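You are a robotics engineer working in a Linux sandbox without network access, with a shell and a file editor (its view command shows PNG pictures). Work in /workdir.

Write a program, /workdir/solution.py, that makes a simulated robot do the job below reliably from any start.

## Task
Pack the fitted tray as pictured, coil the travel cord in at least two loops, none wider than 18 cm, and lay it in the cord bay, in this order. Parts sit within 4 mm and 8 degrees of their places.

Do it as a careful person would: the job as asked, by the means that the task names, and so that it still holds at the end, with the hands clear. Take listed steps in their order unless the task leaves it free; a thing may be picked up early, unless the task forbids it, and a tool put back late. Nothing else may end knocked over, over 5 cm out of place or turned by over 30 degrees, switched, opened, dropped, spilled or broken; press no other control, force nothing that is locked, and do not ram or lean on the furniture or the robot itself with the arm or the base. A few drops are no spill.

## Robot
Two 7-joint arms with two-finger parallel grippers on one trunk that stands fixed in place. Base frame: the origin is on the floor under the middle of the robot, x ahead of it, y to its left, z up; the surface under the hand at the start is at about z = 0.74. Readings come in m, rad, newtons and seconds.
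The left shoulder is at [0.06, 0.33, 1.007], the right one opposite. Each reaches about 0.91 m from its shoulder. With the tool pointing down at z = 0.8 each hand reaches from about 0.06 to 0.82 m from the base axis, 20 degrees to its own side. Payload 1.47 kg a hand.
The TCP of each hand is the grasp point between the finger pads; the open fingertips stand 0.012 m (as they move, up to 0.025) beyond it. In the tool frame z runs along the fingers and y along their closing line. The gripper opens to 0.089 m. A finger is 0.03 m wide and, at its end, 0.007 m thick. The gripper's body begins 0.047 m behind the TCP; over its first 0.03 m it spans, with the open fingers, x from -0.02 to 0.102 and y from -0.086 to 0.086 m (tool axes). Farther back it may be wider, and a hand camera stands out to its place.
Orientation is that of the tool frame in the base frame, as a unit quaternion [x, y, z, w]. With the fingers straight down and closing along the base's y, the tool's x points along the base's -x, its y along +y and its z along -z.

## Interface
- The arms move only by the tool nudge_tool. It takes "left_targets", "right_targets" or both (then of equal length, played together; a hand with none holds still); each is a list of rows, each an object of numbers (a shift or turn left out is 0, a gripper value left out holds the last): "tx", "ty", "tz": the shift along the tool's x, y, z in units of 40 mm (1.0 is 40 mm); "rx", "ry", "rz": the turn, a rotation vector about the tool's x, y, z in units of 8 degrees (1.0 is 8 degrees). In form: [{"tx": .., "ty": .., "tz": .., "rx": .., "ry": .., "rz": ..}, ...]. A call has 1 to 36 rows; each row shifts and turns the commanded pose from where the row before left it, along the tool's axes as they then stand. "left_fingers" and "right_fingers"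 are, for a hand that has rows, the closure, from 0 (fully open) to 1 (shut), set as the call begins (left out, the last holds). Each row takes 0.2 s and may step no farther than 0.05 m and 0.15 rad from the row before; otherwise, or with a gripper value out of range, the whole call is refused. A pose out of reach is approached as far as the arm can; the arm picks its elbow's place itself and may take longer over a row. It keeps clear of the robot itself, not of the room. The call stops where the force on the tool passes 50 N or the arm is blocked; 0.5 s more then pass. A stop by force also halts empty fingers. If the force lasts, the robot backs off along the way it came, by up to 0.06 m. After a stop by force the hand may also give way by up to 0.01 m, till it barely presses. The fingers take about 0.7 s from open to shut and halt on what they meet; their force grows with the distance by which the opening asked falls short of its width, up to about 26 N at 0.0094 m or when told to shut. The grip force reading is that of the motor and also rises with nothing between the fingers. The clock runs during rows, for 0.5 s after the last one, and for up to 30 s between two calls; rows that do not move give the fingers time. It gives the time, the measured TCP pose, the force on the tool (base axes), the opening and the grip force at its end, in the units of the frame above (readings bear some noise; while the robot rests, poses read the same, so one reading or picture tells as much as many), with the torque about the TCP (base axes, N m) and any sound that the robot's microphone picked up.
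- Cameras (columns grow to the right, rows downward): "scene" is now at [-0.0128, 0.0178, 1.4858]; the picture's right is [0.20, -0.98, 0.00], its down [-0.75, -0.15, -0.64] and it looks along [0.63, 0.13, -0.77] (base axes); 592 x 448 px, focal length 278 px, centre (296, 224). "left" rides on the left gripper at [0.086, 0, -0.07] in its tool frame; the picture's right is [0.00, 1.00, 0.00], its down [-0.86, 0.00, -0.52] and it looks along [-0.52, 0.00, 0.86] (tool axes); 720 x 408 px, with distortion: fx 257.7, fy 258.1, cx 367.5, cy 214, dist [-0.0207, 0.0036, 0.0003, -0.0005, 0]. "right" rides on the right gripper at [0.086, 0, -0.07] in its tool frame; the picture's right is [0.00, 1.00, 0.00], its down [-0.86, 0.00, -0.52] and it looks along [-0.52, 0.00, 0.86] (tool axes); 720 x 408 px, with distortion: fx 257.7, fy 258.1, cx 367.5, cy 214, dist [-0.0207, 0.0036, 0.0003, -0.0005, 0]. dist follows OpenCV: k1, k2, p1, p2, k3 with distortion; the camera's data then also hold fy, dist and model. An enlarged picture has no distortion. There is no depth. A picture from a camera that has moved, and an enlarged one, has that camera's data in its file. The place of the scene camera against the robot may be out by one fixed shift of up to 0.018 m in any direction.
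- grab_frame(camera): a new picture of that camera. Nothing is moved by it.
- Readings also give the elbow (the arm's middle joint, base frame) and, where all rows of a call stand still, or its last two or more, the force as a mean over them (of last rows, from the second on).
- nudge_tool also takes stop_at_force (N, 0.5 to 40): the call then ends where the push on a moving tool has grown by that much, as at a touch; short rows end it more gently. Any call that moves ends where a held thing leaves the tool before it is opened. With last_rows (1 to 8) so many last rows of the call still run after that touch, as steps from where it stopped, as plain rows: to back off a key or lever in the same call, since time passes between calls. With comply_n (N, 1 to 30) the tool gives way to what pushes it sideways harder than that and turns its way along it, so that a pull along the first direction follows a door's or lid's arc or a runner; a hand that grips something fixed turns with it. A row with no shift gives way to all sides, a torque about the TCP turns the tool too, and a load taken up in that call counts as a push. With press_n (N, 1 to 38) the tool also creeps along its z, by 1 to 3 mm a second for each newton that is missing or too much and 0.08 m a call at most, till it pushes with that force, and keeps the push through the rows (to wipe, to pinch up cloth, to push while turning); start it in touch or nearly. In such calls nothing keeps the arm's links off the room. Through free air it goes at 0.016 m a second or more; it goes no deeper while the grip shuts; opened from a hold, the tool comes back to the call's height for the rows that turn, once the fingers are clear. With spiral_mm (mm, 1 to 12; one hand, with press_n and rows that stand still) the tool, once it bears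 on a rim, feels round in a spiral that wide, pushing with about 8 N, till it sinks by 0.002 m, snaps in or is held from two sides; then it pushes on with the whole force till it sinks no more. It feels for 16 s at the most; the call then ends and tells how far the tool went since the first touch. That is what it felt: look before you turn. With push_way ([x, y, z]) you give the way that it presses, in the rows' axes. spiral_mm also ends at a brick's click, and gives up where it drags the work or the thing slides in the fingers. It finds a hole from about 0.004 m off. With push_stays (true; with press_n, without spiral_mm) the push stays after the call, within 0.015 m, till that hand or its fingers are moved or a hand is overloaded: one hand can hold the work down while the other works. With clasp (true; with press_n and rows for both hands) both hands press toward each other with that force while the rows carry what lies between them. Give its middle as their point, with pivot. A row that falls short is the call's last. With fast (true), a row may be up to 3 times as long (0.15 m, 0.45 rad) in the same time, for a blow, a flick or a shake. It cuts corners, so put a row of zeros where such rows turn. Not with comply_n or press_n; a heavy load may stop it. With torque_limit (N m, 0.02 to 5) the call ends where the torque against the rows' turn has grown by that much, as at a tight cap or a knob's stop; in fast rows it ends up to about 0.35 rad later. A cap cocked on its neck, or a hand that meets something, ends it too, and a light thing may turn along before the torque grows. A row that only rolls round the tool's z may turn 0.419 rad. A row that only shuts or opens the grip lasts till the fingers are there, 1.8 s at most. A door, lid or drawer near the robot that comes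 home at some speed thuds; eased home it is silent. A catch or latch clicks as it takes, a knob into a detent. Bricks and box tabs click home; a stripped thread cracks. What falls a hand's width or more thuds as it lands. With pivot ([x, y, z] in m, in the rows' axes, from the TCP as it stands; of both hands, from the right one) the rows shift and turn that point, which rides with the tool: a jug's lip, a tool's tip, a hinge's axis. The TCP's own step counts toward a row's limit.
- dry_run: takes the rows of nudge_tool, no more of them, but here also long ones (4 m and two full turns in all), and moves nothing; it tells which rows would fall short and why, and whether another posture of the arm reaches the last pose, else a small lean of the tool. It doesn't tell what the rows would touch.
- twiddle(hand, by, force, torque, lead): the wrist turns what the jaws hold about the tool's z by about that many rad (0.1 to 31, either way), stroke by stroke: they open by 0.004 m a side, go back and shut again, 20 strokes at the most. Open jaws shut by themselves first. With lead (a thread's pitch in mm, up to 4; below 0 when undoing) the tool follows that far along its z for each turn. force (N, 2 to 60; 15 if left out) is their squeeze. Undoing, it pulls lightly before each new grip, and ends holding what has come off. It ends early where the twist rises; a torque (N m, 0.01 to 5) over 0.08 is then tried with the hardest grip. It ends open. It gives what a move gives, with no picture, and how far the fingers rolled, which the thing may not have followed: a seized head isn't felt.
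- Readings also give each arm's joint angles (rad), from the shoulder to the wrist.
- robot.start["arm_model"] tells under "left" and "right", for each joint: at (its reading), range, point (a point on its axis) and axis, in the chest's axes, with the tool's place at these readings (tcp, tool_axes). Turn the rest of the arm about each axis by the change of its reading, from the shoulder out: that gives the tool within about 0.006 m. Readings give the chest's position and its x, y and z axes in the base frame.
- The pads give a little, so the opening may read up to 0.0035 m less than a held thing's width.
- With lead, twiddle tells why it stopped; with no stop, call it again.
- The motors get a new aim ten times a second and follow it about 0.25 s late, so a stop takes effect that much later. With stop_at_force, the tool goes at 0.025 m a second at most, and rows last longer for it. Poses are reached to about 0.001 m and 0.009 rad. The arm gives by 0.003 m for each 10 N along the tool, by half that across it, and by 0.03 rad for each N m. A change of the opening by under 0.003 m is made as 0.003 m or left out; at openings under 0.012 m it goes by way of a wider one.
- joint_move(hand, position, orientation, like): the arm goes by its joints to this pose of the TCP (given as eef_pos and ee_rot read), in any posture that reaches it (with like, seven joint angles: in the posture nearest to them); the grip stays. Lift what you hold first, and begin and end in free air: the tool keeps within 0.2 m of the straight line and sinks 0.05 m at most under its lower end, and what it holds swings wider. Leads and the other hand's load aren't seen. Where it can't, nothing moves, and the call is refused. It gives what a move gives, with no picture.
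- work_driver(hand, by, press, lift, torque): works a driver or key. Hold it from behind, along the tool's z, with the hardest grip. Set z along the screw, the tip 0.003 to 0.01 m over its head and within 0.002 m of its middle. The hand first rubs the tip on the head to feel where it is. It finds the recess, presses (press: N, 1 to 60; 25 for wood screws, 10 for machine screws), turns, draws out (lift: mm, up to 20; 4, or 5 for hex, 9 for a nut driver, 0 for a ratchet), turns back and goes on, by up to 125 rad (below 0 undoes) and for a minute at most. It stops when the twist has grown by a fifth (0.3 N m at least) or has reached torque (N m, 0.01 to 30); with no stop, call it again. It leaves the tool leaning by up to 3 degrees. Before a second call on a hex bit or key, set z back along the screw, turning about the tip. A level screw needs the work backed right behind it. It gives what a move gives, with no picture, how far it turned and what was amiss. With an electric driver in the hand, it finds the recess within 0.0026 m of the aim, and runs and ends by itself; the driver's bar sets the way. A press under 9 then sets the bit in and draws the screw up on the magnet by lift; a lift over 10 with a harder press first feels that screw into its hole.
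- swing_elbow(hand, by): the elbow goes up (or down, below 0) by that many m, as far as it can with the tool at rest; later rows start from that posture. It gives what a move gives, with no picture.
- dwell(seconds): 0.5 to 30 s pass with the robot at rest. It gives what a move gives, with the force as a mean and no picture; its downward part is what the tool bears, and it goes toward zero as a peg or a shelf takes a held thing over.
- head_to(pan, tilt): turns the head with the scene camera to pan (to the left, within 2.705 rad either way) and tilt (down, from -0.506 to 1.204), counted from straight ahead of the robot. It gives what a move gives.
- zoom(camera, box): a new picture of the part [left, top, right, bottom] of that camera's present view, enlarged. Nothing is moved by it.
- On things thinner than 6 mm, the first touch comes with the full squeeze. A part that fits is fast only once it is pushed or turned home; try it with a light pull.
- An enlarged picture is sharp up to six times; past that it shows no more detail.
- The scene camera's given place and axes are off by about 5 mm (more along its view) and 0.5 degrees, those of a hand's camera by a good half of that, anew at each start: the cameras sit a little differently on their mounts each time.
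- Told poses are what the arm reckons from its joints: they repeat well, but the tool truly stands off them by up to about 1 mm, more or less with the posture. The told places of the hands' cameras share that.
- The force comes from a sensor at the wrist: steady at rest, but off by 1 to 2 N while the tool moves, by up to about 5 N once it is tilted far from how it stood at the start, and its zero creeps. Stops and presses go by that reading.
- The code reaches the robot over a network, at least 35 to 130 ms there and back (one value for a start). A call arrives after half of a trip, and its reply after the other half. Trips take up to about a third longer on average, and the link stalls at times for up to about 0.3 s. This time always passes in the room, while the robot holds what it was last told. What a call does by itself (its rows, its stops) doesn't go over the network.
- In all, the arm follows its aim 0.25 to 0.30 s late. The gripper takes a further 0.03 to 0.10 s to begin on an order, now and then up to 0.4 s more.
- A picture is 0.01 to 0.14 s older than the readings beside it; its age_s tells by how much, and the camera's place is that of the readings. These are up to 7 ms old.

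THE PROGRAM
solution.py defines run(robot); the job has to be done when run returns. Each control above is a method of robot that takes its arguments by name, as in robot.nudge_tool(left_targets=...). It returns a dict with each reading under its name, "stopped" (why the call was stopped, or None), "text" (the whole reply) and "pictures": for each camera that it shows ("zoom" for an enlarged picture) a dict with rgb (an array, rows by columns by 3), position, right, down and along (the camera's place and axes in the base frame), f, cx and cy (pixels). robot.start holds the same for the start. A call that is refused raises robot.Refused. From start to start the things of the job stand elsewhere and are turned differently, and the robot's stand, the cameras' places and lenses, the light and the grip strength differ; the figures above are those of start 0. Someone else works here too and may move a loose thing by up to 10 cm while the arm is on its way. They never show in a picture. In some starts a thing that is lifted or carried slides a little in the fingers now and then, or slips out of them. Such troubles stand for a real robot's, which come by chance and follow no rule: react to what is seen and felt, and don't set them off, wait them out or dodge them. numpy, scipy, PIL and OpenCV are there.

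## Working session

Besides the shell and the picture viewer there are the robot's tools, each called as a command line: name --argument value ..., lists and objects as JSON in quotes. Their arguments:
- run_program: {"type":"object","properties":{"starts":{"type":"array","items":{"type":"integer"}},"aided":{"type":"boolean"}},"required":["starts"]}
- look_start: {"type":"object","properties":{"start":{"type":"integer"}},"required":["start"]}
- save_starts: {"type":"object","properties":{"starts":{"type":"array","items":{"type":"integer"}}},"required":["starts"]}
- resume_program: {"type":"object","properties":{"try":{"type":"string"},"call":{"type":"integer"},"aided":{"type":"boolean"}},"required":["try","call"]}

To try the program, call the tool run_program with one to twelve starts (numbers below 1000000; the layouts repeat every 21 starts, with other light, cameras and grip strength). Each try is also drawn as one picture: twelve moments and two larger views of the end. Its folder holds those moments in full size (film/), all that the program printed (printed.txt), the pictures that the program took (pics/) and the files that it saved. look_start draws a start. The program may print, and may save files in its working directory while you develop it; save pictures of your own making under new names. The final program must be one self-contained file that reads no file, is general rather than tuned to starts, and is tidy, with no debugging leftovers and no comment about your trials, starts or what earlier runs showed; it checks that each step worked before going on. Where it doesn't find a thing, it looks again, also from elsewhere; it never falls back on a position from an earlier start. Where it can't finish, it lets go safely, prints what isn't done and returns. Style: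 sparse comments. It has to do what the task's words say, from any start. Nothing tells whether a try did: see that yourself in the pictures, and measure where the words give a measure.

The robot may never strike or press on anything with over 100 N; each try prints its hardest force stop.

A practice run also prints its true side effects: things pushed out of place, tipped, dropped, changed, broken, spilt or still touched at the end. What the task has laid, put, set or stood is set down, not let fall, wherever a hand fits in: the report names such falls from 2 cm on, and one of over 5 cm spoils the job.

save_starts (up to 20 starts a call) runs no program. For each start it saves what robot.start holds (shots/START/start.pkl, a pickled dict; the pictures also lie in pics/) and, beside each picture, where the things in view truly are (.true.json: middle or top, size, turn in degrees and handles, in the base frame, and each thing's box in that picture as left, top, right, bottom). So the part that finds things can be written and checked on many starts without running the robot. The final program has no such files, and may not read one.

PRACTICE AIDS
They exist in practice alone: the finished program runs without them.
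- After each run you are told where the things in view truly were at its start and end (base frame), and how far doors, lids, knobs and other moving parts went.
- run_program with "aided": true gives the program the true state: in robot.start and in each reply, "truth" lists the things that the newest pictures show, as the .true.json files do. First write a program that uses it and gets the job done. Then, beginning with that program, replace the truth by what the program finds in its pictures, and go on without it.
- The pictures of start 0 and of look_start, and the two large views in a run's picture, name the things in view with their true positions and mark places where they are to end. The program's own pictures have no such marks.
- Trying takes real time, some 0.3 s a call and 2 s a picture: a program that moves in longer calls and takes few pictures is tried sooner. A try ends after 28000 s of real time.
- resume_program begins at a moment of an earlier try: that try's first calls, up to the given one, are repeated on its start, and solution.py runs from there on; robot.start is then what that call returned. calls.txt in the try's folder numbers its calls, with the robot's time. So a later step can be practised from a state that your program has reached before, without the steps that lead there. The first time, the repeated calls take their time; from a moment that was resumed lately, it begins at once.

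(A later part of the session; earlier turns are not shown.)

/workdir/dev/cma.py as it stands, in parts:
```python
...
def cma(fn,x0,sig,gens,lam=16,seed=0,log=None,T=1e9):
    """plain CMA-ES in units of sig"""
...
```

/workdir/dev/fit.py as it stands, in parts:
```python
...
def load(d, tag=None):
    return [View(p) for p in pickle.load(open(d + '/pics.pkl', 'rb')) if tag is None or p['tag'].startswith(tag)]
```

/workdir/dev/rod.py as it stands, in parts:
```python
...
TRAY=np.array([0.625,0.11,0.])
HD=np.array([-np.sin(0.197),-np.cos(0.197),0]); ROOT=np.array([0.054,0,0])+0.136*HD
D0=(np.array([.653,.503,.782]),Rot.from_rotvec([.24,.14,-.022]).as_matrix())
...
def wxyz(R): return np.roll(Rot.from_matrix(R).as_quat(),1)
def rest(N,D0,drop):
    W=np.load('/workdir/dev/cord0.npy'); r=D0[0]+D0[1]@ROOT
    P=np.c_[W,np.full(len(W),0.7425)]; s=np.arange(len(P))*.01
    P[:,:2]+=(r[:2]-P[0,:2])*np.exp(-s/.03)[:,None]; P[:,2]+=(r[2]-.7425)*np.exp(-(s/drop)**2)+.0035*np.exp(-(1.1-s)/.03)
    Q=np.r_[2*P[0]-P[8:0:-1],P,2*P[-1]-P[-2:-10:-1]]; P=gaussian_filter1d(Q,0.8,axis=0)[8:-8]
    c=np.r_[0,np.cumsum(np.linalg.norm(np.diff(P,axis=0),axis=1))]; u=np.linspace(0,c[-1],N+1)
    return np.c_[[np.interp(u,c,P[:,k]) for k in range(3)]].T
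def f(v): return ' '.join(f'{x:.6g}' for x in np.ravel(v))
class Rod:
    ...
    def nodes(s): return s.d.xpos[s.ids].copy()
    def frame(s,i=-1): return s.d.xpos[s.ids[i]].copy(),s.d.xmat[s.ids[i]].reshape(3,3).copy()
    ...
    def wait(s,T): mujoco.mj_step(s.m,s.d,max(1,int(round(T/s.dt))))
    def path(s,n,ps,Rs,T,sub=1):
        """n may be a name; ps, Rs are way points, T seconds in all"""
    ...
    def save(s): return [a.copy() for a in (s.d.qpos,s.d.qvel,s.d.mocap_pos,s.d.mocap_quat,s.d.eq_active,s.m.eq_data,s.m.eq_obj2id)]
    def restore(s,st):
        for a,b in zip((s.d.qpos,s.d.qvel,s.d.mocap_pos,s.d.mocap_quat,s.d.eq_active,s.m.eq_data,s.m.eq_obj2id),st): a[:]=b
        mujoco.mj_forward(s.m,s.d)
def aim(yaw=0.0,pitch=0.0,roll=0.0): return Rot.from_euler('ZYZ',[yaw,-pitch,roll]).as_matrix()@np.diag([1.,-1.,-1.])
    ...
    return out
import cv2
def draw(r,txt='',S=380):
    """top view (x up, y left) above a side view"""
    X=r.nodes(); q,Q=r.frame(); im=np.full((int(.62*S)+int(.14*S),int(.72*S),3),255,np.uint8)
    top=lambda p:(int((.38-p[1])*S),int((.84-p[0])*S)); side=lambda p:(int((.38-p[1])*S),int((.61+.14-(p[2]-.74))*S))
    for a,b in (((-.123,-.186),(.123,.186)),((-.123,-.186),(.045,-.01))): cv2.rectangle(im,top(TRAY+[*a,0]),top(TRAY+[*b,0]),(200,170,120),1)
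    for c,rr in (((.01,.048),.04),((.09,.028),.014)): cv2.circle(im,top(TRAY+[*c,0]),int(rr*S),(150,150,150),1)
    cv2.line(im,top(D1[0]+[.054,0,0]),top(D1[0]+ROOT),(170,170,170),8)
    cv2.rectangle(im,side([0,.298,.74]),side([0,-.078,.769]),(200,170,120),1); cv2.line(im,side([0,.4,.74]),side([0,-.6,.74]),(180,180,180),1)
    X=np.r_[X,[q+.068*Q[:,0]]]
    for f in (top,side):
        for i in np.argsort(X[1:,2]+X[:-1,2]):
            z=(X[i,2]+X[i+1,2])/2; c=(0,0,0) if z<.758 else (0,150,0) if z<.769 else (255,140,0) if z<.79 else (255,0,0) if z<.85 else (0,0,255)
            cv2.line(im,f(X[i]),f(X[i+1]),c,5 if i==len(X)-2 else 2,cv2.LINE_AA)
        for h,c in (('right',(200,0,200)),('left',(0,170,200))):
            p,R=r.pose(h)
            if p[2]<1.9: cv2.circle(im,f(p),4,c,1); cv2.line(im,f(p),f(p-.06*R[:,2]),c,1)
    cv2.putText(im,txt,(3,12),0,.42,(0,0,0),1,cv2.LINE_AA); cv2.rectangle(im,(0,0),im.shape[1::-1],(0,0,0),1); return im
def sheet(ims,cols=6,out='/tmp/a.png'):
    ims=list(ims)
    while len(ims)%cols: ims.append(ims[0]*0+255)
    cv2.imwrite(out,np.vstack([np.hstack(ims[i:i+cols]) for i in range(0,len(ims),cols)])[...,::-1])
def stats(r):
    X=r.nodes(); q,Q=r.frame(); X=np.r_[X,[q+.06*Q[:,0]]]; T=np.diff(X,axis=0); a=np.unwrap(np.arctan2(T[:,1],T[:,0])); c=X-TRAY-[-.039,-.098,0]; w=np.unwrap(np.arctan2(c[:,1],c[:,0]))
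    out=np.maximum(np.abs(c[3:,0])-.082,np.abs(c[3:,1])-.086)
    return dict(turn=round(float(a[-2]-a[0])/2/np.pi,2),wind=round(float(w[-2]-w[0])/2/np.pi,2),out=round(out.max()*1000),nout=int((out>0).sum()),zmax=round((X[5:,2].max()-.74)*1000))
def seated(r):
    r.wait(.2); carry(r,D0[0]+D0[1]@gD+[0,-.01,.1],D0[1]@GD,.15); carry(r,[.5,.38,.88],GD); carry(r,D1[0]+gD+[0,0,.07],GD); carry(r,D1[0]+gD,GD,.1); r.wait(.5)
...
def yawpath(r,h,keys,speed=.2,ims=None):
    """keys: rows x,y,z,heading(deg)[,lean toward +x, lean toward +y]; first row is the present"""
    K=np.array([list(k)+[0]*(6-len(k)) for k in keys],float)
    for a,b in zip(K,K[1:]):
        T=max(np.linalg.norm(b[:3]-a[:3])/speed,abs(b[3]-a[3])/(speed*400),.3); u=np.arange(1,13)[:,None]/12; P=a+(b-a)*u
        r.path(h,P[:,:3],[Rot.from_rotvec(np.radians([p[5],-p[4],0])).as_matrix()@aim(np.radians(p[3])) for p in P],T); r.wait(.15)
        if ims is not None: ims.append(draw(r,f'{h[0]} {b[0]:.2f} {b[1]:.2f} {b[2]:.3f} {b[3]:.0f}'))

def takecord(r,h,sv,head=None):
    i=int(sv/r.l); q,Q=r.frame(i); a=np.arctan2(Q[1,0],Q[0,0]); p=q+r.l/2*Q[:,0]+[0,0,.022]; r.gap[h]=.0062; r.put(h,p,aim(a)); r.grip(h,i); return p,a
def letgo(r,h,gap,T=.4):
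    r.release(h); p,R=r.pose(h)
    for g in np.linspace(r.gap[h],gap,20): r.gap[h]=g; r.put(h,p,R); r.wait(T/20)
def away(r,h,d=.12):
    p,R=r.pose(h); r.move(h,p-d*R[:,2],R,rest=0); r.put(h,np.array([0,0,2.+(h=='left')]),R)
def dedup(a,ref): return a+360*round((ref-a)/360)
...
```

View /tmp/a.png

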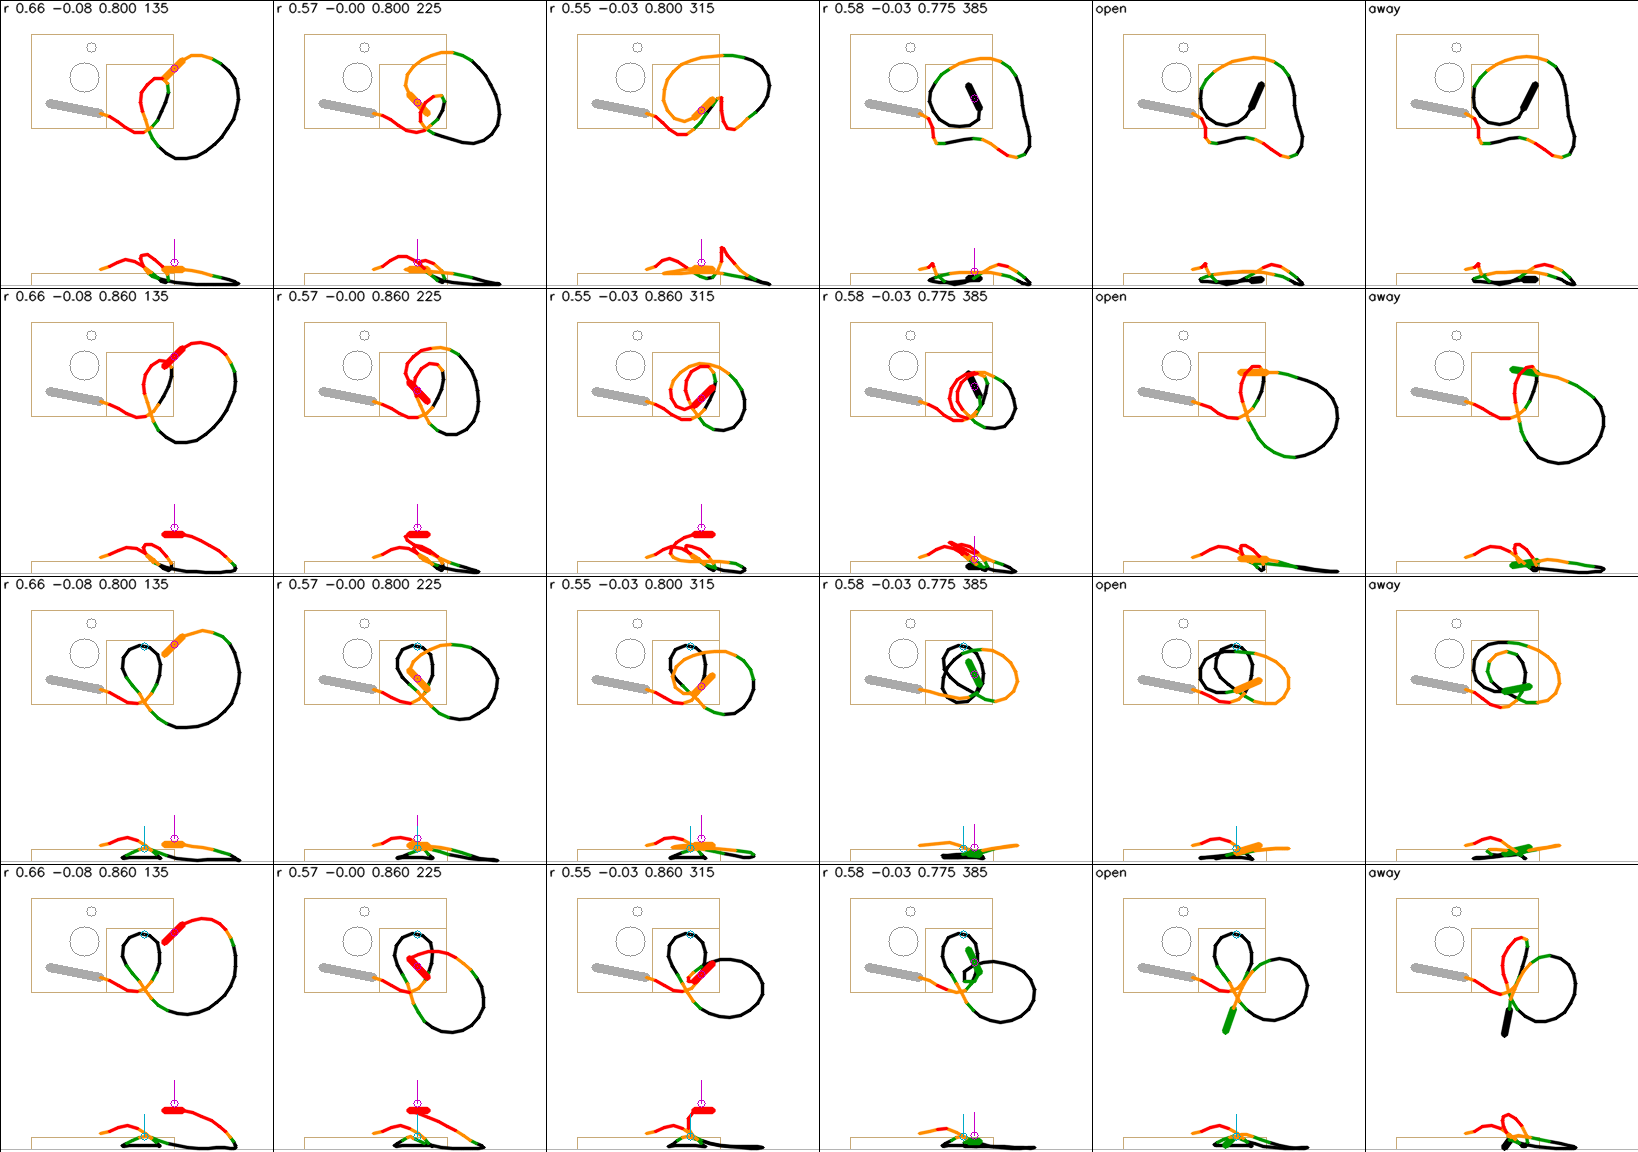

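```bash
cd /workdir && cat > /tmp/t.py <<'E'
import sys,time; sys.path.insert(0,'/workdir/dev')
from rod import *
t=time.time(); r=Rod(); seated(r); ims=[]
p,a=takecord(r,'left',.31); a=dedup(np.degrees(a),-160); end=80; P=[.655,.0]
yawpath(r,'left',[[*p,a],[p[0],p[1]-.03,.85,a],[.48,.05,.95,-90],[.57,.02,.96,end],[P[0],P[1],.88,end],[P[0],P[1],.772,end]]); st=r.save()
for hold in (0,1):
  for sv,end in ((.8,90),(.8,-270),(.9,150)):
    r.restore(st); r.gap['left']=.0062
    if not hold: letgo(r,'left',.02); away(r,'left')
    p,a=takecord(r,'right',sv); a=dedup(np.degrees(a),-90); P=[.635,.02] if sv<.85 else [.62,.06]
    yawpath(r,'right',[[*p,a],[.5,-.15,.9,-90]])
    yawpath(r,'right',[[.5,-.15,.9,-90],[.56,-.02,.97,end],[P[0],P[1],.88,end],[P[0],P[1],.775,end]],ims=ims)
    letgo(r,'right',.015); ims.append(draw(r,'open')); away(r,'right'); ims.append(draw(r,'away1'))
    if hold: letgo(r,'left',.015); away(r,'left')
    r.wait(1); ims.append(draw(r,'away')); print(stats(r))
sheet(ims,6); print(time.time()-t)
E
sed -i 's/    for f in (top,side):/    for f in (top,side)[:1+SIDE]:/; s/^import cv2$/import cv2\nSIDE=0/; s/int(.62\*S)+int(.14\*S),int(.72\*S)/int(.54*S)+SIDE*int(.22*S),int(.72*S)/' dev/rod.py; python3 /tmp/t.py
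```

```text
{'turn': 2.13, 'wind': 2.42, 'out': 91, 'nout': 10, 'zmax': 55}
{'turn': -1.04, 'wind': 0.18, 'out': 154, 'nout': 28, 'zmax': 41}
{'turn': 2.06, 'wind': 2.34, 'out': 68, 'nout': 12, 'zmax': 54}
{'turn': 2.13, 'wind': 2.43, 'out': 96, 'nout': 10, 'zmax': 53}
{'turn': 1.86, 'wind': 2.15, 'out': 139, 'nout': 14, 'zmax': 48}
{'turn': 0.12, 'wind': 0.26, 'out': 122, 'nout': 17, 'zmax': 87}
4.76659893989563
```

View /tmp/a.png

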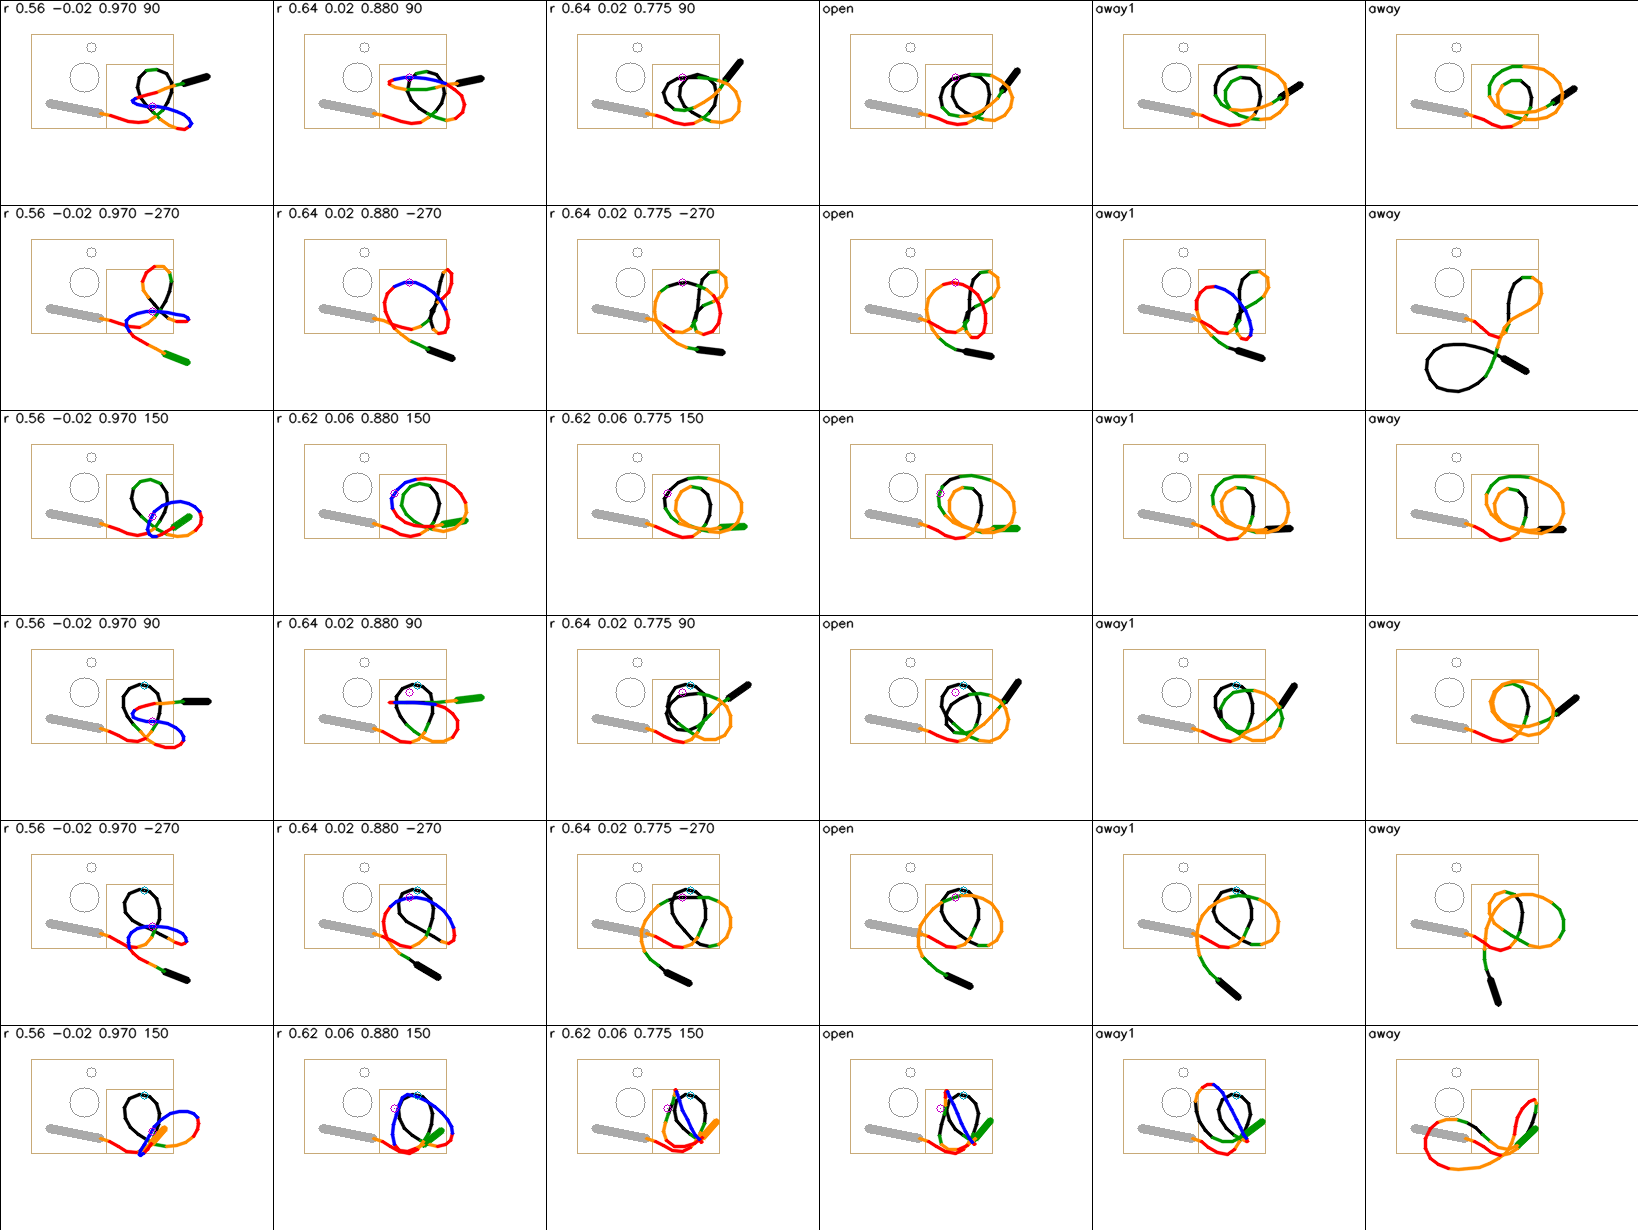

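```bash
cd /workdir && cat > dev/rod2.py <<'E'
import os; os.environ['OMP_NUM_THREADS']='1'; os.environ['OPENBLAS_NUM_THREADS']='1'
from rod import *
import rod
mujoco.set_mju_user_warning(lambda m:None)
C=TRAY+[-.039,-.098,0]
def tool(h,lx=0,ly=0): return Rot.from_rotvec(np.radians([ly,-lx,0])).as_matrix()@aim(np.radians(h))
class Sim(Rod):
    def __init__(s,Lg=0.155,gj=1.0,mu=0.45,mplug=0.025,N=40,rho=0.03,dt=0.007,tau=0.03,mutray=None,muf=0.8,muc=None,tilt=1.0,drop=.012,lscale=1.015,mend=1.0,it=40,packed=True):
        s.N=N; s.dt=dt; Dr=(D0[0]+[0,0,-.0055*(1-tilt)],Rot.from_rotvec(np.array([.24*tilt,.14*tilt,-.022])).as_matrix()); P=rest(N,Dr,drop); P=P[0]+(P-P[0])*lscale
        l=np.linalg.norm(np.diff(P,axis=0),axis=1).mean(); s.l=l; k=rho*9.81*Lg**3/l; mutray=mutray or mu; muc=muc or mu; Fs=[]
        for i in range(N+1):
            t=(P[i+1]-P[i]) if i<N else np.array([0,-1,0.055]); t=t/np.linalg.norm(t); y=np.cross([0,0,1],t); y/=np.linalg.norm(y); Fs.append(np.array([t,y,np.cross(t,y)]).T)
        body=''; pp,pR=Dr
        for i in range(N+1):
            body+=f'<body name="c{i}" pos="{f(pR.T@(P[i]-pp))}" quat="{f(wxyz(pR.T@Fs[i]))}">'; pp,pR=P[i],Fs[i]; m=2 if i==0 else mend if i==N else 1
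            for ax,kk in (('0 1 0',k*m),('0 0 1',k*m),('1 0 0',k*gj*m)): body+=f'<joint type="hinge" axis="{ax}" stiffness="{kk}" damping="{kk*tau}" armature="{k*dt*dt}"/>'
            if i<N: body+=f'<geom type="capsule" fromto="0 0 0 {np.linalg.norm(P[i+1]-P[i])} 0 0" size="0.0025" mass="{rho*l}" friction="{muc}" contype="{int(i>0)}" conaffinity="{int(i>0)}"/>'
            else: body+=f'<geom type="capsule" fromto="0.005 0 0 0.02 0 0" size="0.006" mass="{mplug*.2}" friction="{muc}"/><geom type="box" pos="0.037 0 0" size="0.015 0.0135 0.0085" mass="{mplug*.75}" friction="{muc}"/><geom type="box" pos="0.06 0 0" size="0.008 0.007 0.003" mass="{mplug*.05}" friction="{muc}"/>'
        body+='</body>'*(N+1)
        def box(x0,x1,y0,y1,z1): return f'<geom type="box" pos="{f(TRAY+[(x0+x1)/2,(y0+y1)/2,.72+(z1+.02)/2])}" size="{f([(x1-x0)/2,(y1-y0)/2,(z1+.02)/2])}" friction="{mutray}" priority="1" contype="0"/>'
        tray=box(-.125,.125,-.188,.188,.005)+box(-.125,-.121,-.188,.188,.029)+box(.121,.125,-.188,.188,.029)+box(-.125,.125,-.188,-.184,.029)+box(.043,.047,-.188,-.008,.029)+box(-.055,.047,-.012,-.008,.029)+box(-.098,-.052,.034,.05,.043)
        for c,r,h in (((.01,.048),.04,.03),((.01,.048),.025,.061),((.09,.028),.014,.079)) if packed else (): tray+=f'<geom type="cylinder" pos="{f(TRAY+[*c,.74+h/2])}" size="{r} {h/2}" friction="{mu}" contype="0"/>'
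        tray+=f'<geom type="capsule" fromto="{f(TRAY+[.086,-.11,.761])} {f(TRAY+[.086,-.16,.761])}" size="0.016" friction="{mu}" contype="0"/><geom type="box" pos="0.888 0.14 0.873" euler="0 40 0" size="0.003 0.19 0.172" friction="{mu}" contype="0"/>'
        h0=np.array([.054,0,0]); g=f'contype="0" friction="{muf}"'
        hand=f'''<body name="hand" pos="0 0 2" gravcomp="1"><freejoint/><inertial pos="0 0 0" mass="1000" diaginertia="100 100 100"/>
<geom name="f0" type="box" size="0.013 0.0035 0.036" {g}/><geom name="f1" type="box" size="0.013 0.0035 0.036" {g}/><geom name="f2" type="box" size="0.012 0.006 0.024" {g}/><geom name="f3" type="box" size="0.012 0.006 0.024" {g}/>
<geom type="box" pos="0 0 -0.085" size="0.025 0.05 0.04" {g}/><geom type="box" pos="0.086 0 -0.08" size="0.015 0.02 0.015" {g}/></body>'''
        welds=''.join(f'<weld body1="hand" body2="c{N}" active="false" solref="{2*dt} 1" solimp="0.999 0.9999 0.001" torquescale="0.3"/>' for i in range(4))
        xml=f'''<mujoco><option timestep="{dt}" integrator="implicitfast" cone="elliptic" impratio="3" iterations="{it}" jacobian="dense" solver="PGS" tolerance="1e-9"><flag midphase="disable"/></option>
<default><geom solref="{2*dt} 1" solimp="0.99 0.999 0.001"/></default><worldbody><geom type="plane" pos="0 0 0.74" size="2 2 1" friction="{mu}" priority="1" contype="0"/>{tray}
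<body name="dryer" mocap="true" pos="{f(Dr[0])}" quat="{f(wxyz(Dr[1]))}"><geom type="capsule" fromto="{f(h0)} {f(h0+.105*HD)}" size="0.015" contype="0" friction="{mu}"/><geom type="capsule" fromto="0.036 0 0 0.1 0 0" size="0.035" contype="0" friction="{mu}"/>{body}</body>{hand}</worldbody><equality>{welds}</equality></mujoco>'''
        s.m=mujoco.MjModel.from_xml_string(xml); s.d=mujoco.MjData(s.m); s.ids=[s.m.body(f'c{i}').id for i in range(N+1)]; s.mid={'dryer':0}; s.fg=[s.m.geom(f'f{i}').id for i in range(4)]
        s.m.geom_sameframe[s.fg]=0; s.setgap(.03); mujoco.mj_forward(s.m,s.d); s.bad=0
    def setgap(s,g):
        s.g=g; s.m.geom_pos[s.fg]=[[0,g/2+.0035,-.0115],[0,-g/2-.0035,-.0115],[0,g/2+.0105,-.024],[0,-g/2-.0105,-.024]]
    def pose(s,n='hand'):
        if n=='dryer': return Rod.pose(s,n)
        if n=='left': return np.array([0,0,2.]),np.eye(3)
        return s.d.qpos[-7:-4].copy(),Rot.from_quat(np.roll(s.d.qpos[-4:],-1)).as_matrix()
    def set(s,p,R): s.d.qpos[-7:-4]=p; s.d.qpos[-4:]=wxyz(R); s.d.qvel[-6:]=0
    def go(s,a,b,speed=.2,rest=.1):
        """a, b: x,y,z,heading,lean x,lean y"""
        a=np.r_[a,np.zeros(6-len(a))]; b=np.r_[b,np.zeros(6-len(b))]; T=max(np.linalg.norm(b[:3]-a[:3])/speed,abs(b[3]-a[3])/(speed*450),.2); K=max(2,int(T/s.dt/8))
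        P=a+(b-a)*(np.arange(K+1)/K)[:,None]; Q=Rot.from_rotvec(np.radians(np.c_[P[:,5],-P[:,4],0*P[:,0]]))*Rot.from_euler('Z',np.radians(P[:,3])[:,None])*Rot.from_rotvec([np.pi,0,0])
        W=(Q[:-1].inv()*Q[1:]).as_rotvec()/(8*s.dt); q=np.roll(Q.as_quat(),1,1); v=(b-a)[:3]/(K*8*s.dt)
        for i in range(K):
            s.d.qpos[-7:-4]=P[i,:3]; s.d.qpos[-4:]=q[i]; s.d.qvel[-6:-3]=v; s.d.qvel[-3:]=W[i]; mujoco.mj_step(s.m,s.d,8)
        s.d.qpos[-7:-4]=P[-1,:3]; s.d.qpos[-4:]=q[-1]; s.d.qvel[-6:]=0; s.wait(rest); s.at=b
    def to(s,b,**k): s.go(s.at,b,**k)
    def jaws(s,g,T=.25):
        for x in np.linspace(s.g,g,16): s.setgap(x); s.wait(T/16)
    def between(s):
        p,R=s.pose(); X=(s.nodes()-p)@R; out=[]
        for i in range(1,s.N):
            if X[i,0]*X[i+1,0]<=0:
                c=X[i]+(X[i+1]-X[i])*X[i,0]/(X[i,0]-X[i+1,0])
                if abs(c[1])<s.g/2+.001 and -.02<c[2]<.0245: out.append(i)
        return out
    def weld(s,idx):
        p,R=s.pose()
        for e,i in enumerate(idx[:4]):
            q,Q=s.frame(i); s.m.eq_obj2id[e]=s.ids[i]; s.m.eq_data[e,:3]=0; s.m.eq_data[e,3:6]=R.T@(q-p); s.m.eq_data[e,6:10]=wxyz(R.T@Q); s.d.eq_active[e]=1
    def point(s,sv):
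        X=s.nodes(); u=np.arange(len(X))*s.l; g=lambda v:np.array([np.interp(v,u,X[:,k]) for k in range(3)]); t=g(sv+.02)-g(sv-.02)
        return g(sv),np.degrees(np.arctan2(t[1],t[0]))
    def floor(s,p): return .7455 if abs(p[0]-TRAY[0])<.13 and abs(p[1]-TRAY[1])<.193 else .7403
    def cord(s,sv,ref,dh=0,gap=.022):
        p,a=s.point(sv); a=dedup(a,ref)+dh; k=np.array([p[0],p[1],max(s.floor(p),p[2]-.006)+.0245,a,0,0]); s.setgap(gap); s.go(k+[0,0,.05,0,0,0],k,rest=0)
        n=max(1,len(s.between())); s.jaws(.0053*n); idx=s.between(); s.weld(idx); return idx
    def plug(s,ref):
        q,Q=s.frame(); a=dedup(np.degrees(np.arctan2(Q[1,0],Q[0,0])),ref); p=q+.03*Q[:,0]; k=np.array([p[0],p[1],max(s.floor(p),p[2]-.008)+.0245,a,0,0]); s.setgap(.045); s.go(k+[0,0,.05,0,0,0],k,rest=0)
        y=Q.T@tool(a)[:,1]; s.jaws(2*(abs(y[1])*.0135+abs(y[2])*.0085)+.0005); idx=[s.N]+[i for i in s.between() if i<s.N-2]; s.weld(idx); return idx
    def drop(s,gap,wait=.3):
        s.d.eq_active[:]=0; s.jaws(gap); p,R=s.pose(); b=s.at.copy(); b[:3]-=.09*R[:,2]; s.to(b,rest=0); s.set([0,0,2.],R); s.wait(wait)
    def score(s):
        X=s.nodes(); q,Q=s.frame(); X=np.r_[X,[q+.03*Q[:,0],q+.065*Q[:,0]]]
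        if s.d.warning.number.any() or not np.isfinite(X).all(): return 300.
        c=X-C; st=stats(s); out=np.linalg.norm(np.maximum(np.abs(c[3:,:2])-[.080,.084],0),axis=1)*1000; w=np.ones(len(out)); w[-2:]=2; w[:3]=.3
        up=np.maximum(X[6:,2]-.765,0)*1000; Y=X[4:-2,:2]; wide=np.linalg.norm(Y[:,None]-Y,axis=2).max()*1000
        return float(np.sqrt(out)@w*.5+out.max()*.3+up.mean()*1.5+up.max()*.15+min(1,max(0,2.25-st['turn']))*50+min(1,max(0,2.35-st['wind']))*30+.2*min(80,max(0,wide-172)))
def world(seed,spread=1.):
    g=np.random.default_rng(seed); e=lambda v:np.exp(g.normal()*v*spread)
    r=Sim(Lg=.155*e(.06),gj=1.0*e(.12),mu=.45*e(.12),mutray=.45*e(.2),muc=.45*e(.25),mplug=.025*e(.3),tilt=1+g.normal()*.1*spread,lscale=1.012+g.normal()*.006*spread,N=int(g.integers(38,43))); seated(r); return r
def show(r,txt=''): return draw(r,txt)
E
cat > dev/seq.py <<'E'
from rod2 import *; import sys,time,functools
from cma import cma
# action: kind, ref heading, [s, mid x,y,z,h, over x,y,h, end x,y,z,h, lean x,y]
SIG=[.025,.02,.02,.025,25,.015,.015,20,.015,.015,.005,20,8,8]
F1=('cord',-160,[.32,.55,.03,.96,50,.65,.0,80,.65,.0,.773,80,0,0])
SEQ={'X4':[F1,('cord',-90,[.86,.56,-.02,.97,110,.63,.05,130,.63,.05,.775,130,0,0])],
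 'X1':[F1,('cord',-90,[.8,.56,-.02,.97,90,.635,.04,90,.635,.04,.775,90,0,0]),('plug',-40,[0,.6,-.08,.8,0,.6,-.04,20,.6,-.04,.775,30,0,0])],
 'X2':[('plug',-90,[0,.66,-.08,.84,120,.57,.03,250,.56,-.03,.773,340,0,0]),('cord',-160,[.3,.55,.03,.96,50,.65,.0,80,.65,.0,.78,80,0,0])],
 'X3':[('plug',-90,[0,.5,-.1,.84,-30,.58,-.03,0,.6,-.04,.773,20,0,0]),('cord',-90,[.8,.56,-.02,.94,90,.635,.04,90,.635,.04,.775,90,0,0]),('cord',-160,[.3,.55,.03,.96,50,.65,.0,80,.65,.0,.78,80,0,0])],
 'X5':[F1,('plug',-90,[0,.7,-.12,.86,110,.57,.03,250,.56,-.03,.776,340,0,0]),('cord',0,[.68,.6,-.06,.84,20,.6,-.04,20,.6,-.05,.775,20,0,0])]}
def act(r,kind,ref,v,g,ims=None,noise=1.):
    v=np.array(v,float); n=lambda a:g.normal()*a*noise
    idx=r.plug(ref) if kind=='plug' else r.cord(np.clip(v[0]+n(.008),.1,1.05),ref,n(4))
    d=np.array([n(.0015),n(.0015),0,0,0,0]); a=r.at.copy(); mid=np.array([*v[1:3],max(v[3],.8),v[4],0,0]); up=a+(mid-a)*[.15,.15,0,.1,0,0]; up[2]=min(a[2]+.08,max(mid[2],a[2]+.02))
    for k in (up,mid,[*v[5:7],min(.85,mid[2]),v[7],v[12],v[13]],[np.clip(v[8],C[0]-.068,C[0]+.068),np.clip(v[9],C[1]-.072,C[1]+.072),max(v[10],.771),v[11],v[12],v[13]]):
        r.to(np.array(k)+d)
        if ims is not None and k is not up: ims.append(show(r,f'{kind} {idx} {a[3]:.0f}>{k[3]:.0f}'))
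    r.drop(.04 if kind=='plug' else .016)
    if ims is not None: ims.append(show(r,'free'))
@functools.lru_cache(16)
def cached(seed): r=world(seed); return r,r.save()
def runseq(name,x,seed,ims=None):
    r,st=cached(seed%12); mujoco.mj_resetData(r.m,r.d); r.restore(st); g=np.random.default_rng(seed)
    for (kind,ref,_),v in zip(SEQ[name],np.reshape(x,(-1,14))): act(r,kind,ref,v,g,ims)
    r.wait(1.); return r
def cost(name,x,gen):
    try: return runseq(name,x,gen).score()
    except ValueError: return 300.
if __name__=='__main__':
    for name in sys.argv[2:]:
        fn=f'dev/opt_{name}.npy'; x0=np.load(fn) if os.path.exists(fn) else np.ravel([a[2] for a in SEQ[name]])
        m,b=cma(functools.partial(cost,name),x0,SIG*len(SEQ[name]),1000,lam=20,T=float(sys.argv[1]),seed=int(time.time())); np.save(fn,m)
        print(name,'FINAL',[round(cost(name,m,k),1) for k in range(12)],flush=True)
E
cat > /tmp/t.py <<'E'
import sys; sys.path.insert(0,'/workdir/dev')
from seq import *
ims=[]
for name in SEQ:
    t=time.time(); I=[]; r=runseq(name,[a[2] for a in SEQ[name]],0,I); print(name,r.score(),stats(r),time.time()-t); I=[i for k,i in enumerate(I) if k%4>=2]; ims+=I+[I[0]*0+255]*(6-len(I))
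sheet(ims,6)
E
python3 /tmp/t.py
```

```text
X4 678.5999664708056 {'turn': -0.14, 'wind': 0.25, 'out': 685, 'nout': 40, 'zmax': 25} 1.9729442596435547
X1 405.48436865038116 {'turn': 0.39, 'wind': 0.4, 'out': 277, 'nout': 36, 'zmax': 32} 1.7556042671203613
X2 324.0372222066261 {'turn': 0.83, 'wind': 0.32, 'out': 175, 'nout': 34, 'zmax': 41} 1.0095160007476807
X3 247.87224839814243 {'turn': -0.98, 'wind': -1.34, 'out': 187, 'nout': 20, 'zmax': 34} 1.2091374397277832
X5 272.8528591106991 {'turn': 1.11, 'wind': 1.22, 'out': 209, 'nout': 27, 'zmax': 32} 1.3886477947235107
```

View /tmp/a.png

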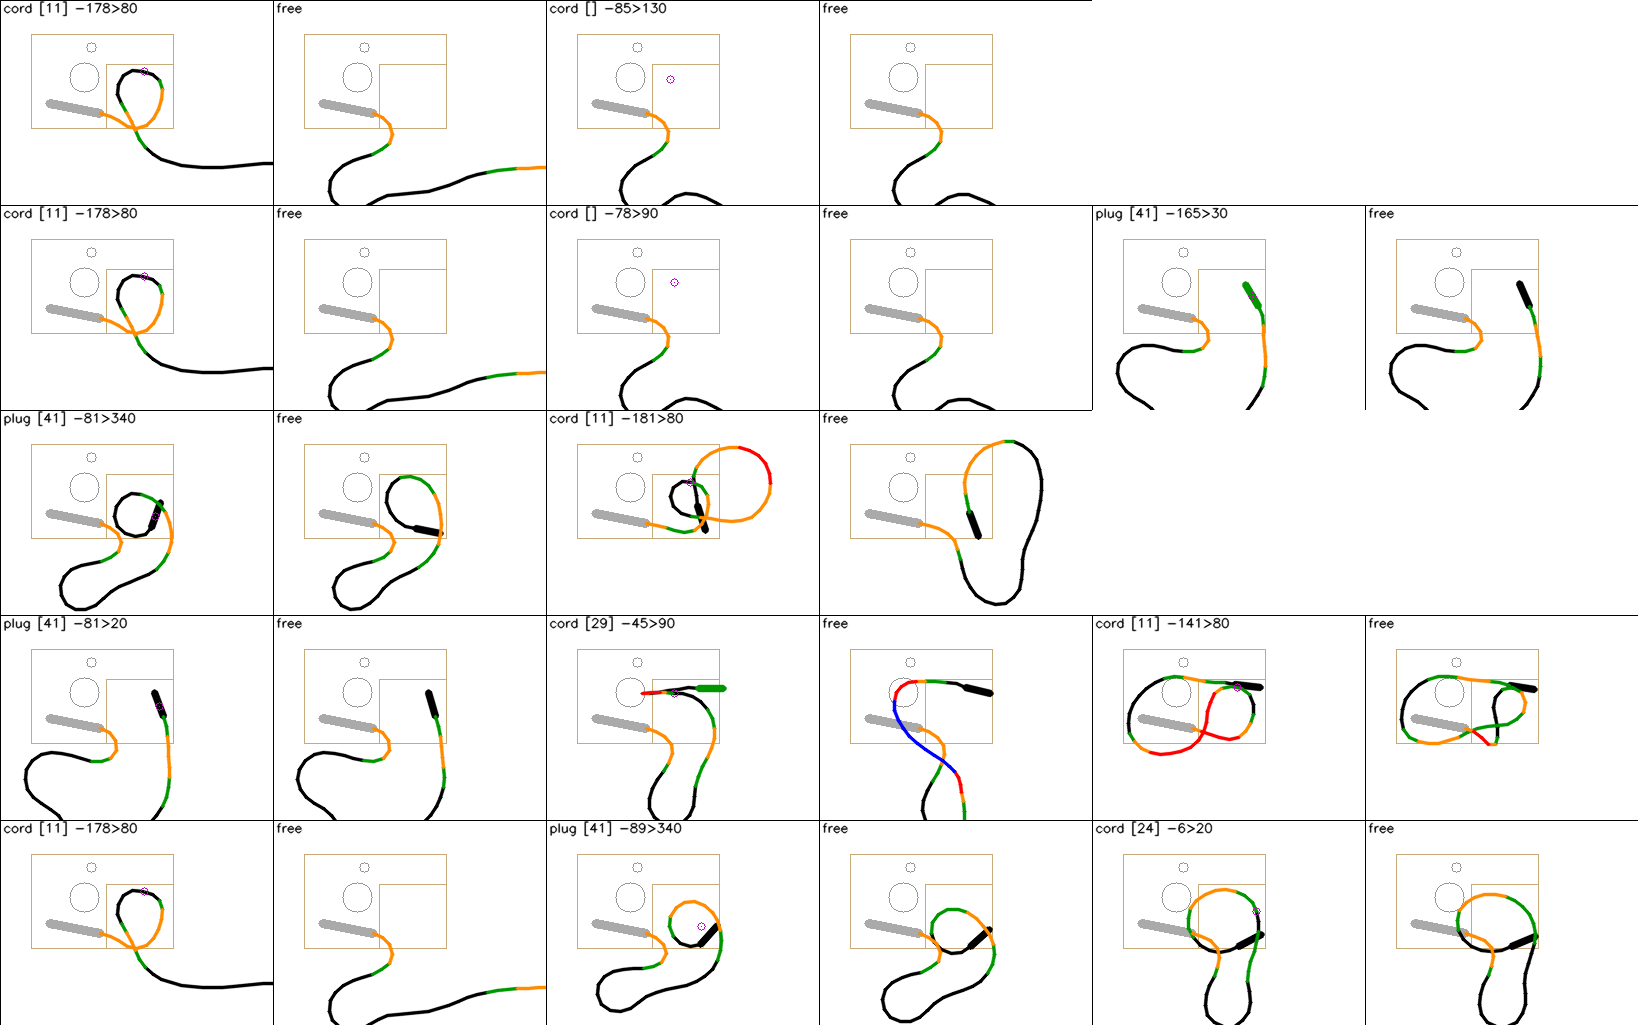

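```bash
cd /workdir && python3 - <<'E'
s=open('dev/rod2.py').read()
s=s.replace("def drop(s,gap,wait=.3):","def drop(s,gap,wait=.8):")
s=s.replace("def world(","""def part(s,i0,i1,turn):
    X=s.nodes(); q,Q=s.frame(); X=np.r_[X,[q+.03*Q[:,0],q+.065*Q[:,0]]]; X=X[int(i0/s.l):int(i1/s.l)+1]
    if s.d.warning.number.any() or not np.isfinite(X).all(): return 300.
    T=np.diff(X,axis=0); a=np.unwrap(np.arctan2(T[:,1],T[:,0])); out=np.linalg.norm(np.maximum(np.abs((X-C)[:,:2])-[.080,.084],0),axis=1)*1000; up=np.maximum(X[:,2]-.76,0)*1000
    return float(np.sqrt(out).sum()*.5+up.mean()*1.5+min(1,max(0,turn-(a[-1]-a[0])/6.283))*50)
def world(""")
open('dev/rod2.py','w').write(s)
s=open('dev/seq.py').read()
s=s.replace("SEQ={","SEQ={'A':[F1],'B':[('plug',-90,[0,.66,-.08,.84,120,.57,.03,250,.56,-.03,.773,340,0,0])],")
s=s.replace("try: return runseq(name,x,gen).score()","try:\n        r=runseq(name,x,gen); return part(r,.08,.5,.95) if name=='A' else part(r,.6,1.3,1.1) if name=='B' else r.score()")
open('dev/seq.py','w').write(s)
E
python3 dev/seq.py 200 A B | awk 'NR%5==1 || /FINAL/' | cut -c1-200
cat > dev/seqview.py <<'E'
from seq import *
ims=[]
for name in sys.argv[1].split(','):
  x=np.load(f'dev/opt_{name}.npy'); print(np.round(x.reshape(-1,14),3).tolist())
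  for seed in eval(sys.argv[2]):
    I=[]; r=runseq(name,x,seed,I); print(name,seed,round(r.score(),1),stats(r)); I[-1]=show(r,'end'); ims+=[i for k,i in enumerate(I) if k%4>=int(sys.argv[3])]
sheet(ims,int(sys.argv[4]))
E
python3 dev/seqview.py A,B "range(6)" 2 6
```

```text
0 55.96 117.03 s 0.91 [0.313, 0.561, 0.02, 0.967, 43.175, 0.649, -0.006, 93.657, 0.651, 0.001, 0.774, 80.383, -2.293, 2.907]
5 31.39 49.35 s 0.98 [0.27, 0.58, -0.003, 0.984, 44.899, 0.646, -0.017, 94.94, 0.663, 0.003, 0.778, 90.559, -7.14, -5.231]
10 25.53 41.58 s 1.12 [0.277, 0.583, 0.002, 0.977, 41.216, 0.637, -0.049, 86.399, 0.671, -0.016, 0.778, 47.756, -11.179, -9.493]
15 33.87 83.13 s 1.14 [0.283, 0.579, 0.001, 0.952, 12.042, 0.619, -0.064, 107.052, 0.673, 0.0, 0.78, 42.157, -13.428, -7.754]
20 13.51 37.38 s 0.96 [0.25, 0.566, 0.032, 0.931, -0.711, 0.607, -0.061, 113.22, 0.674, -0.009, 0.787, 33.437, -17.945, -23.96]
25 30.49 50.3 s 1.0 [0.26, 0.582, 0.011, 0.938, 13.913, 0.635, -0.038, 116.874, 0.672, 0.017, 0.786, 41.154, -24.575, -31.183]
A FINAL [38.1, 31.2, 24.0, 23.6, 23.8, 29.1, 48.3, 15.2, 28.3, 33.2, 26.1, 29.7]
0 25.75 32.83 s 0.91 [0.002, 0.665, -0.084, 0.834, 124.774, 0.578, 0.03, 247.151, 0.564, -0.019, 0.771, 349.393, 0.207, 0.152]
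5 24.83 29.0 s 0.83 [-0.033, 0.667, -0.08, 0.831, 145.486, 0.57, 0.045, 261.192, 0.563, -0.017, 0.767, 362.021, 5.019, -2.746]
10 17.41 27.02 s 0.97 [-0.022, 0.684, -0.063, 0.811, 158.303, 0.556, 0.022, 254.843, 0.56, -0.016, 0.765, 404.221, 16.577, 3.46]
15 16.4 30.14 s 1.24 [-0.04, 0.68, -0.081, 0.767, 176.529, 0.553, 0.016, 261.405, 0.579, -0.027, 0.758, 436.544, 28.208, -7.279]
20 14.09 25.99 s 1.31 [-0.047, 0.7, -0.115, 0.727, 207.871, 0.539, 0.028, 254.787, 0.584, -0.02, 0.751, 435.187, 16.668, -17.073]
25 11.94 34.32 s 1.36 [-0.068, 0.681, -0.145, 0.735, 230.393, 0.535, 0.025, 215.4, 0.593, 0.008, 0.752, 446.014, 16.237, -6.118]
B FINAL [10.5, 12.3, 16.1, 66.8, 13.1, 12.5, 14.8, 48.7, 12.3, 11.5, 13.6, 33.0]
[[0.246, 0.591, 0.003, 0.934, 14.262, 0.64, -0.04, 120.162, 0.66, 0.03, 0.788, 55.164, -16.493, -15.06]]
A 0 501.6 {'turn': 0.99, 'wind': 0.37, 'out': 564, 'nout': 22, 'zmax': 58}
A 1 456.3 {'turn': 1.11, 'wind': 1.4, 'out': 500, 'nout': 25, 'zmax': 47}
A 2 463.9 {'turn': 1.06, 'wind': 0.38, 'out': 507, 'nout': 26, 'zmax': 38}
A 3 468.3 {'turn': 1.07, 'wind': 0.39, 'out': 530, 'nout': 25, 'zmax': 36}
A 4 421.4 {'turn': 1.14, 'wind': 1.42, 'out': 433, 'nout': 24, 'zmax': 37}
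A 5 456.5 {'turn': 1.03, 'wind': 0.39, 'out': 519, 'nout': 24, 'zmax': 38}
[[-0.083, 0.67, -0.141, 0.73, 255.761, 0.519, 0.017, 217.334, 0.608, 0.029, 0.749, 477.631, 20.375, -6.228]]
B 0 258.7 {'turn': 1.26, 'wind': 1.46, 'out': 213, 'nout': 22, 'zmax': 32}
B 1 259.0 {'turn': 1.25, 'wind': 1.46, 'out': 214, 'nout': 20, 'zmax': 36}
B 2 240.1 {'turn': 1.28, 'wind': 1.45, 'out': 189, 'nout': 21, 'zmax': 33}
B 3 298.7 {'turn': 1.02, 'wind': 1.28, 'out': 204, 'nout': 28, 'zmax': 46}
B 4 256.7 {'turn': 1.26, 'wind': 1.48, 'out': 203, 'nout': 22, 'zmax': 33}
B 5 252.9 {'turn': 1.25, 'wind': 1.45, 'out': 214, 'nout': 20, 'zmax': 34}
```

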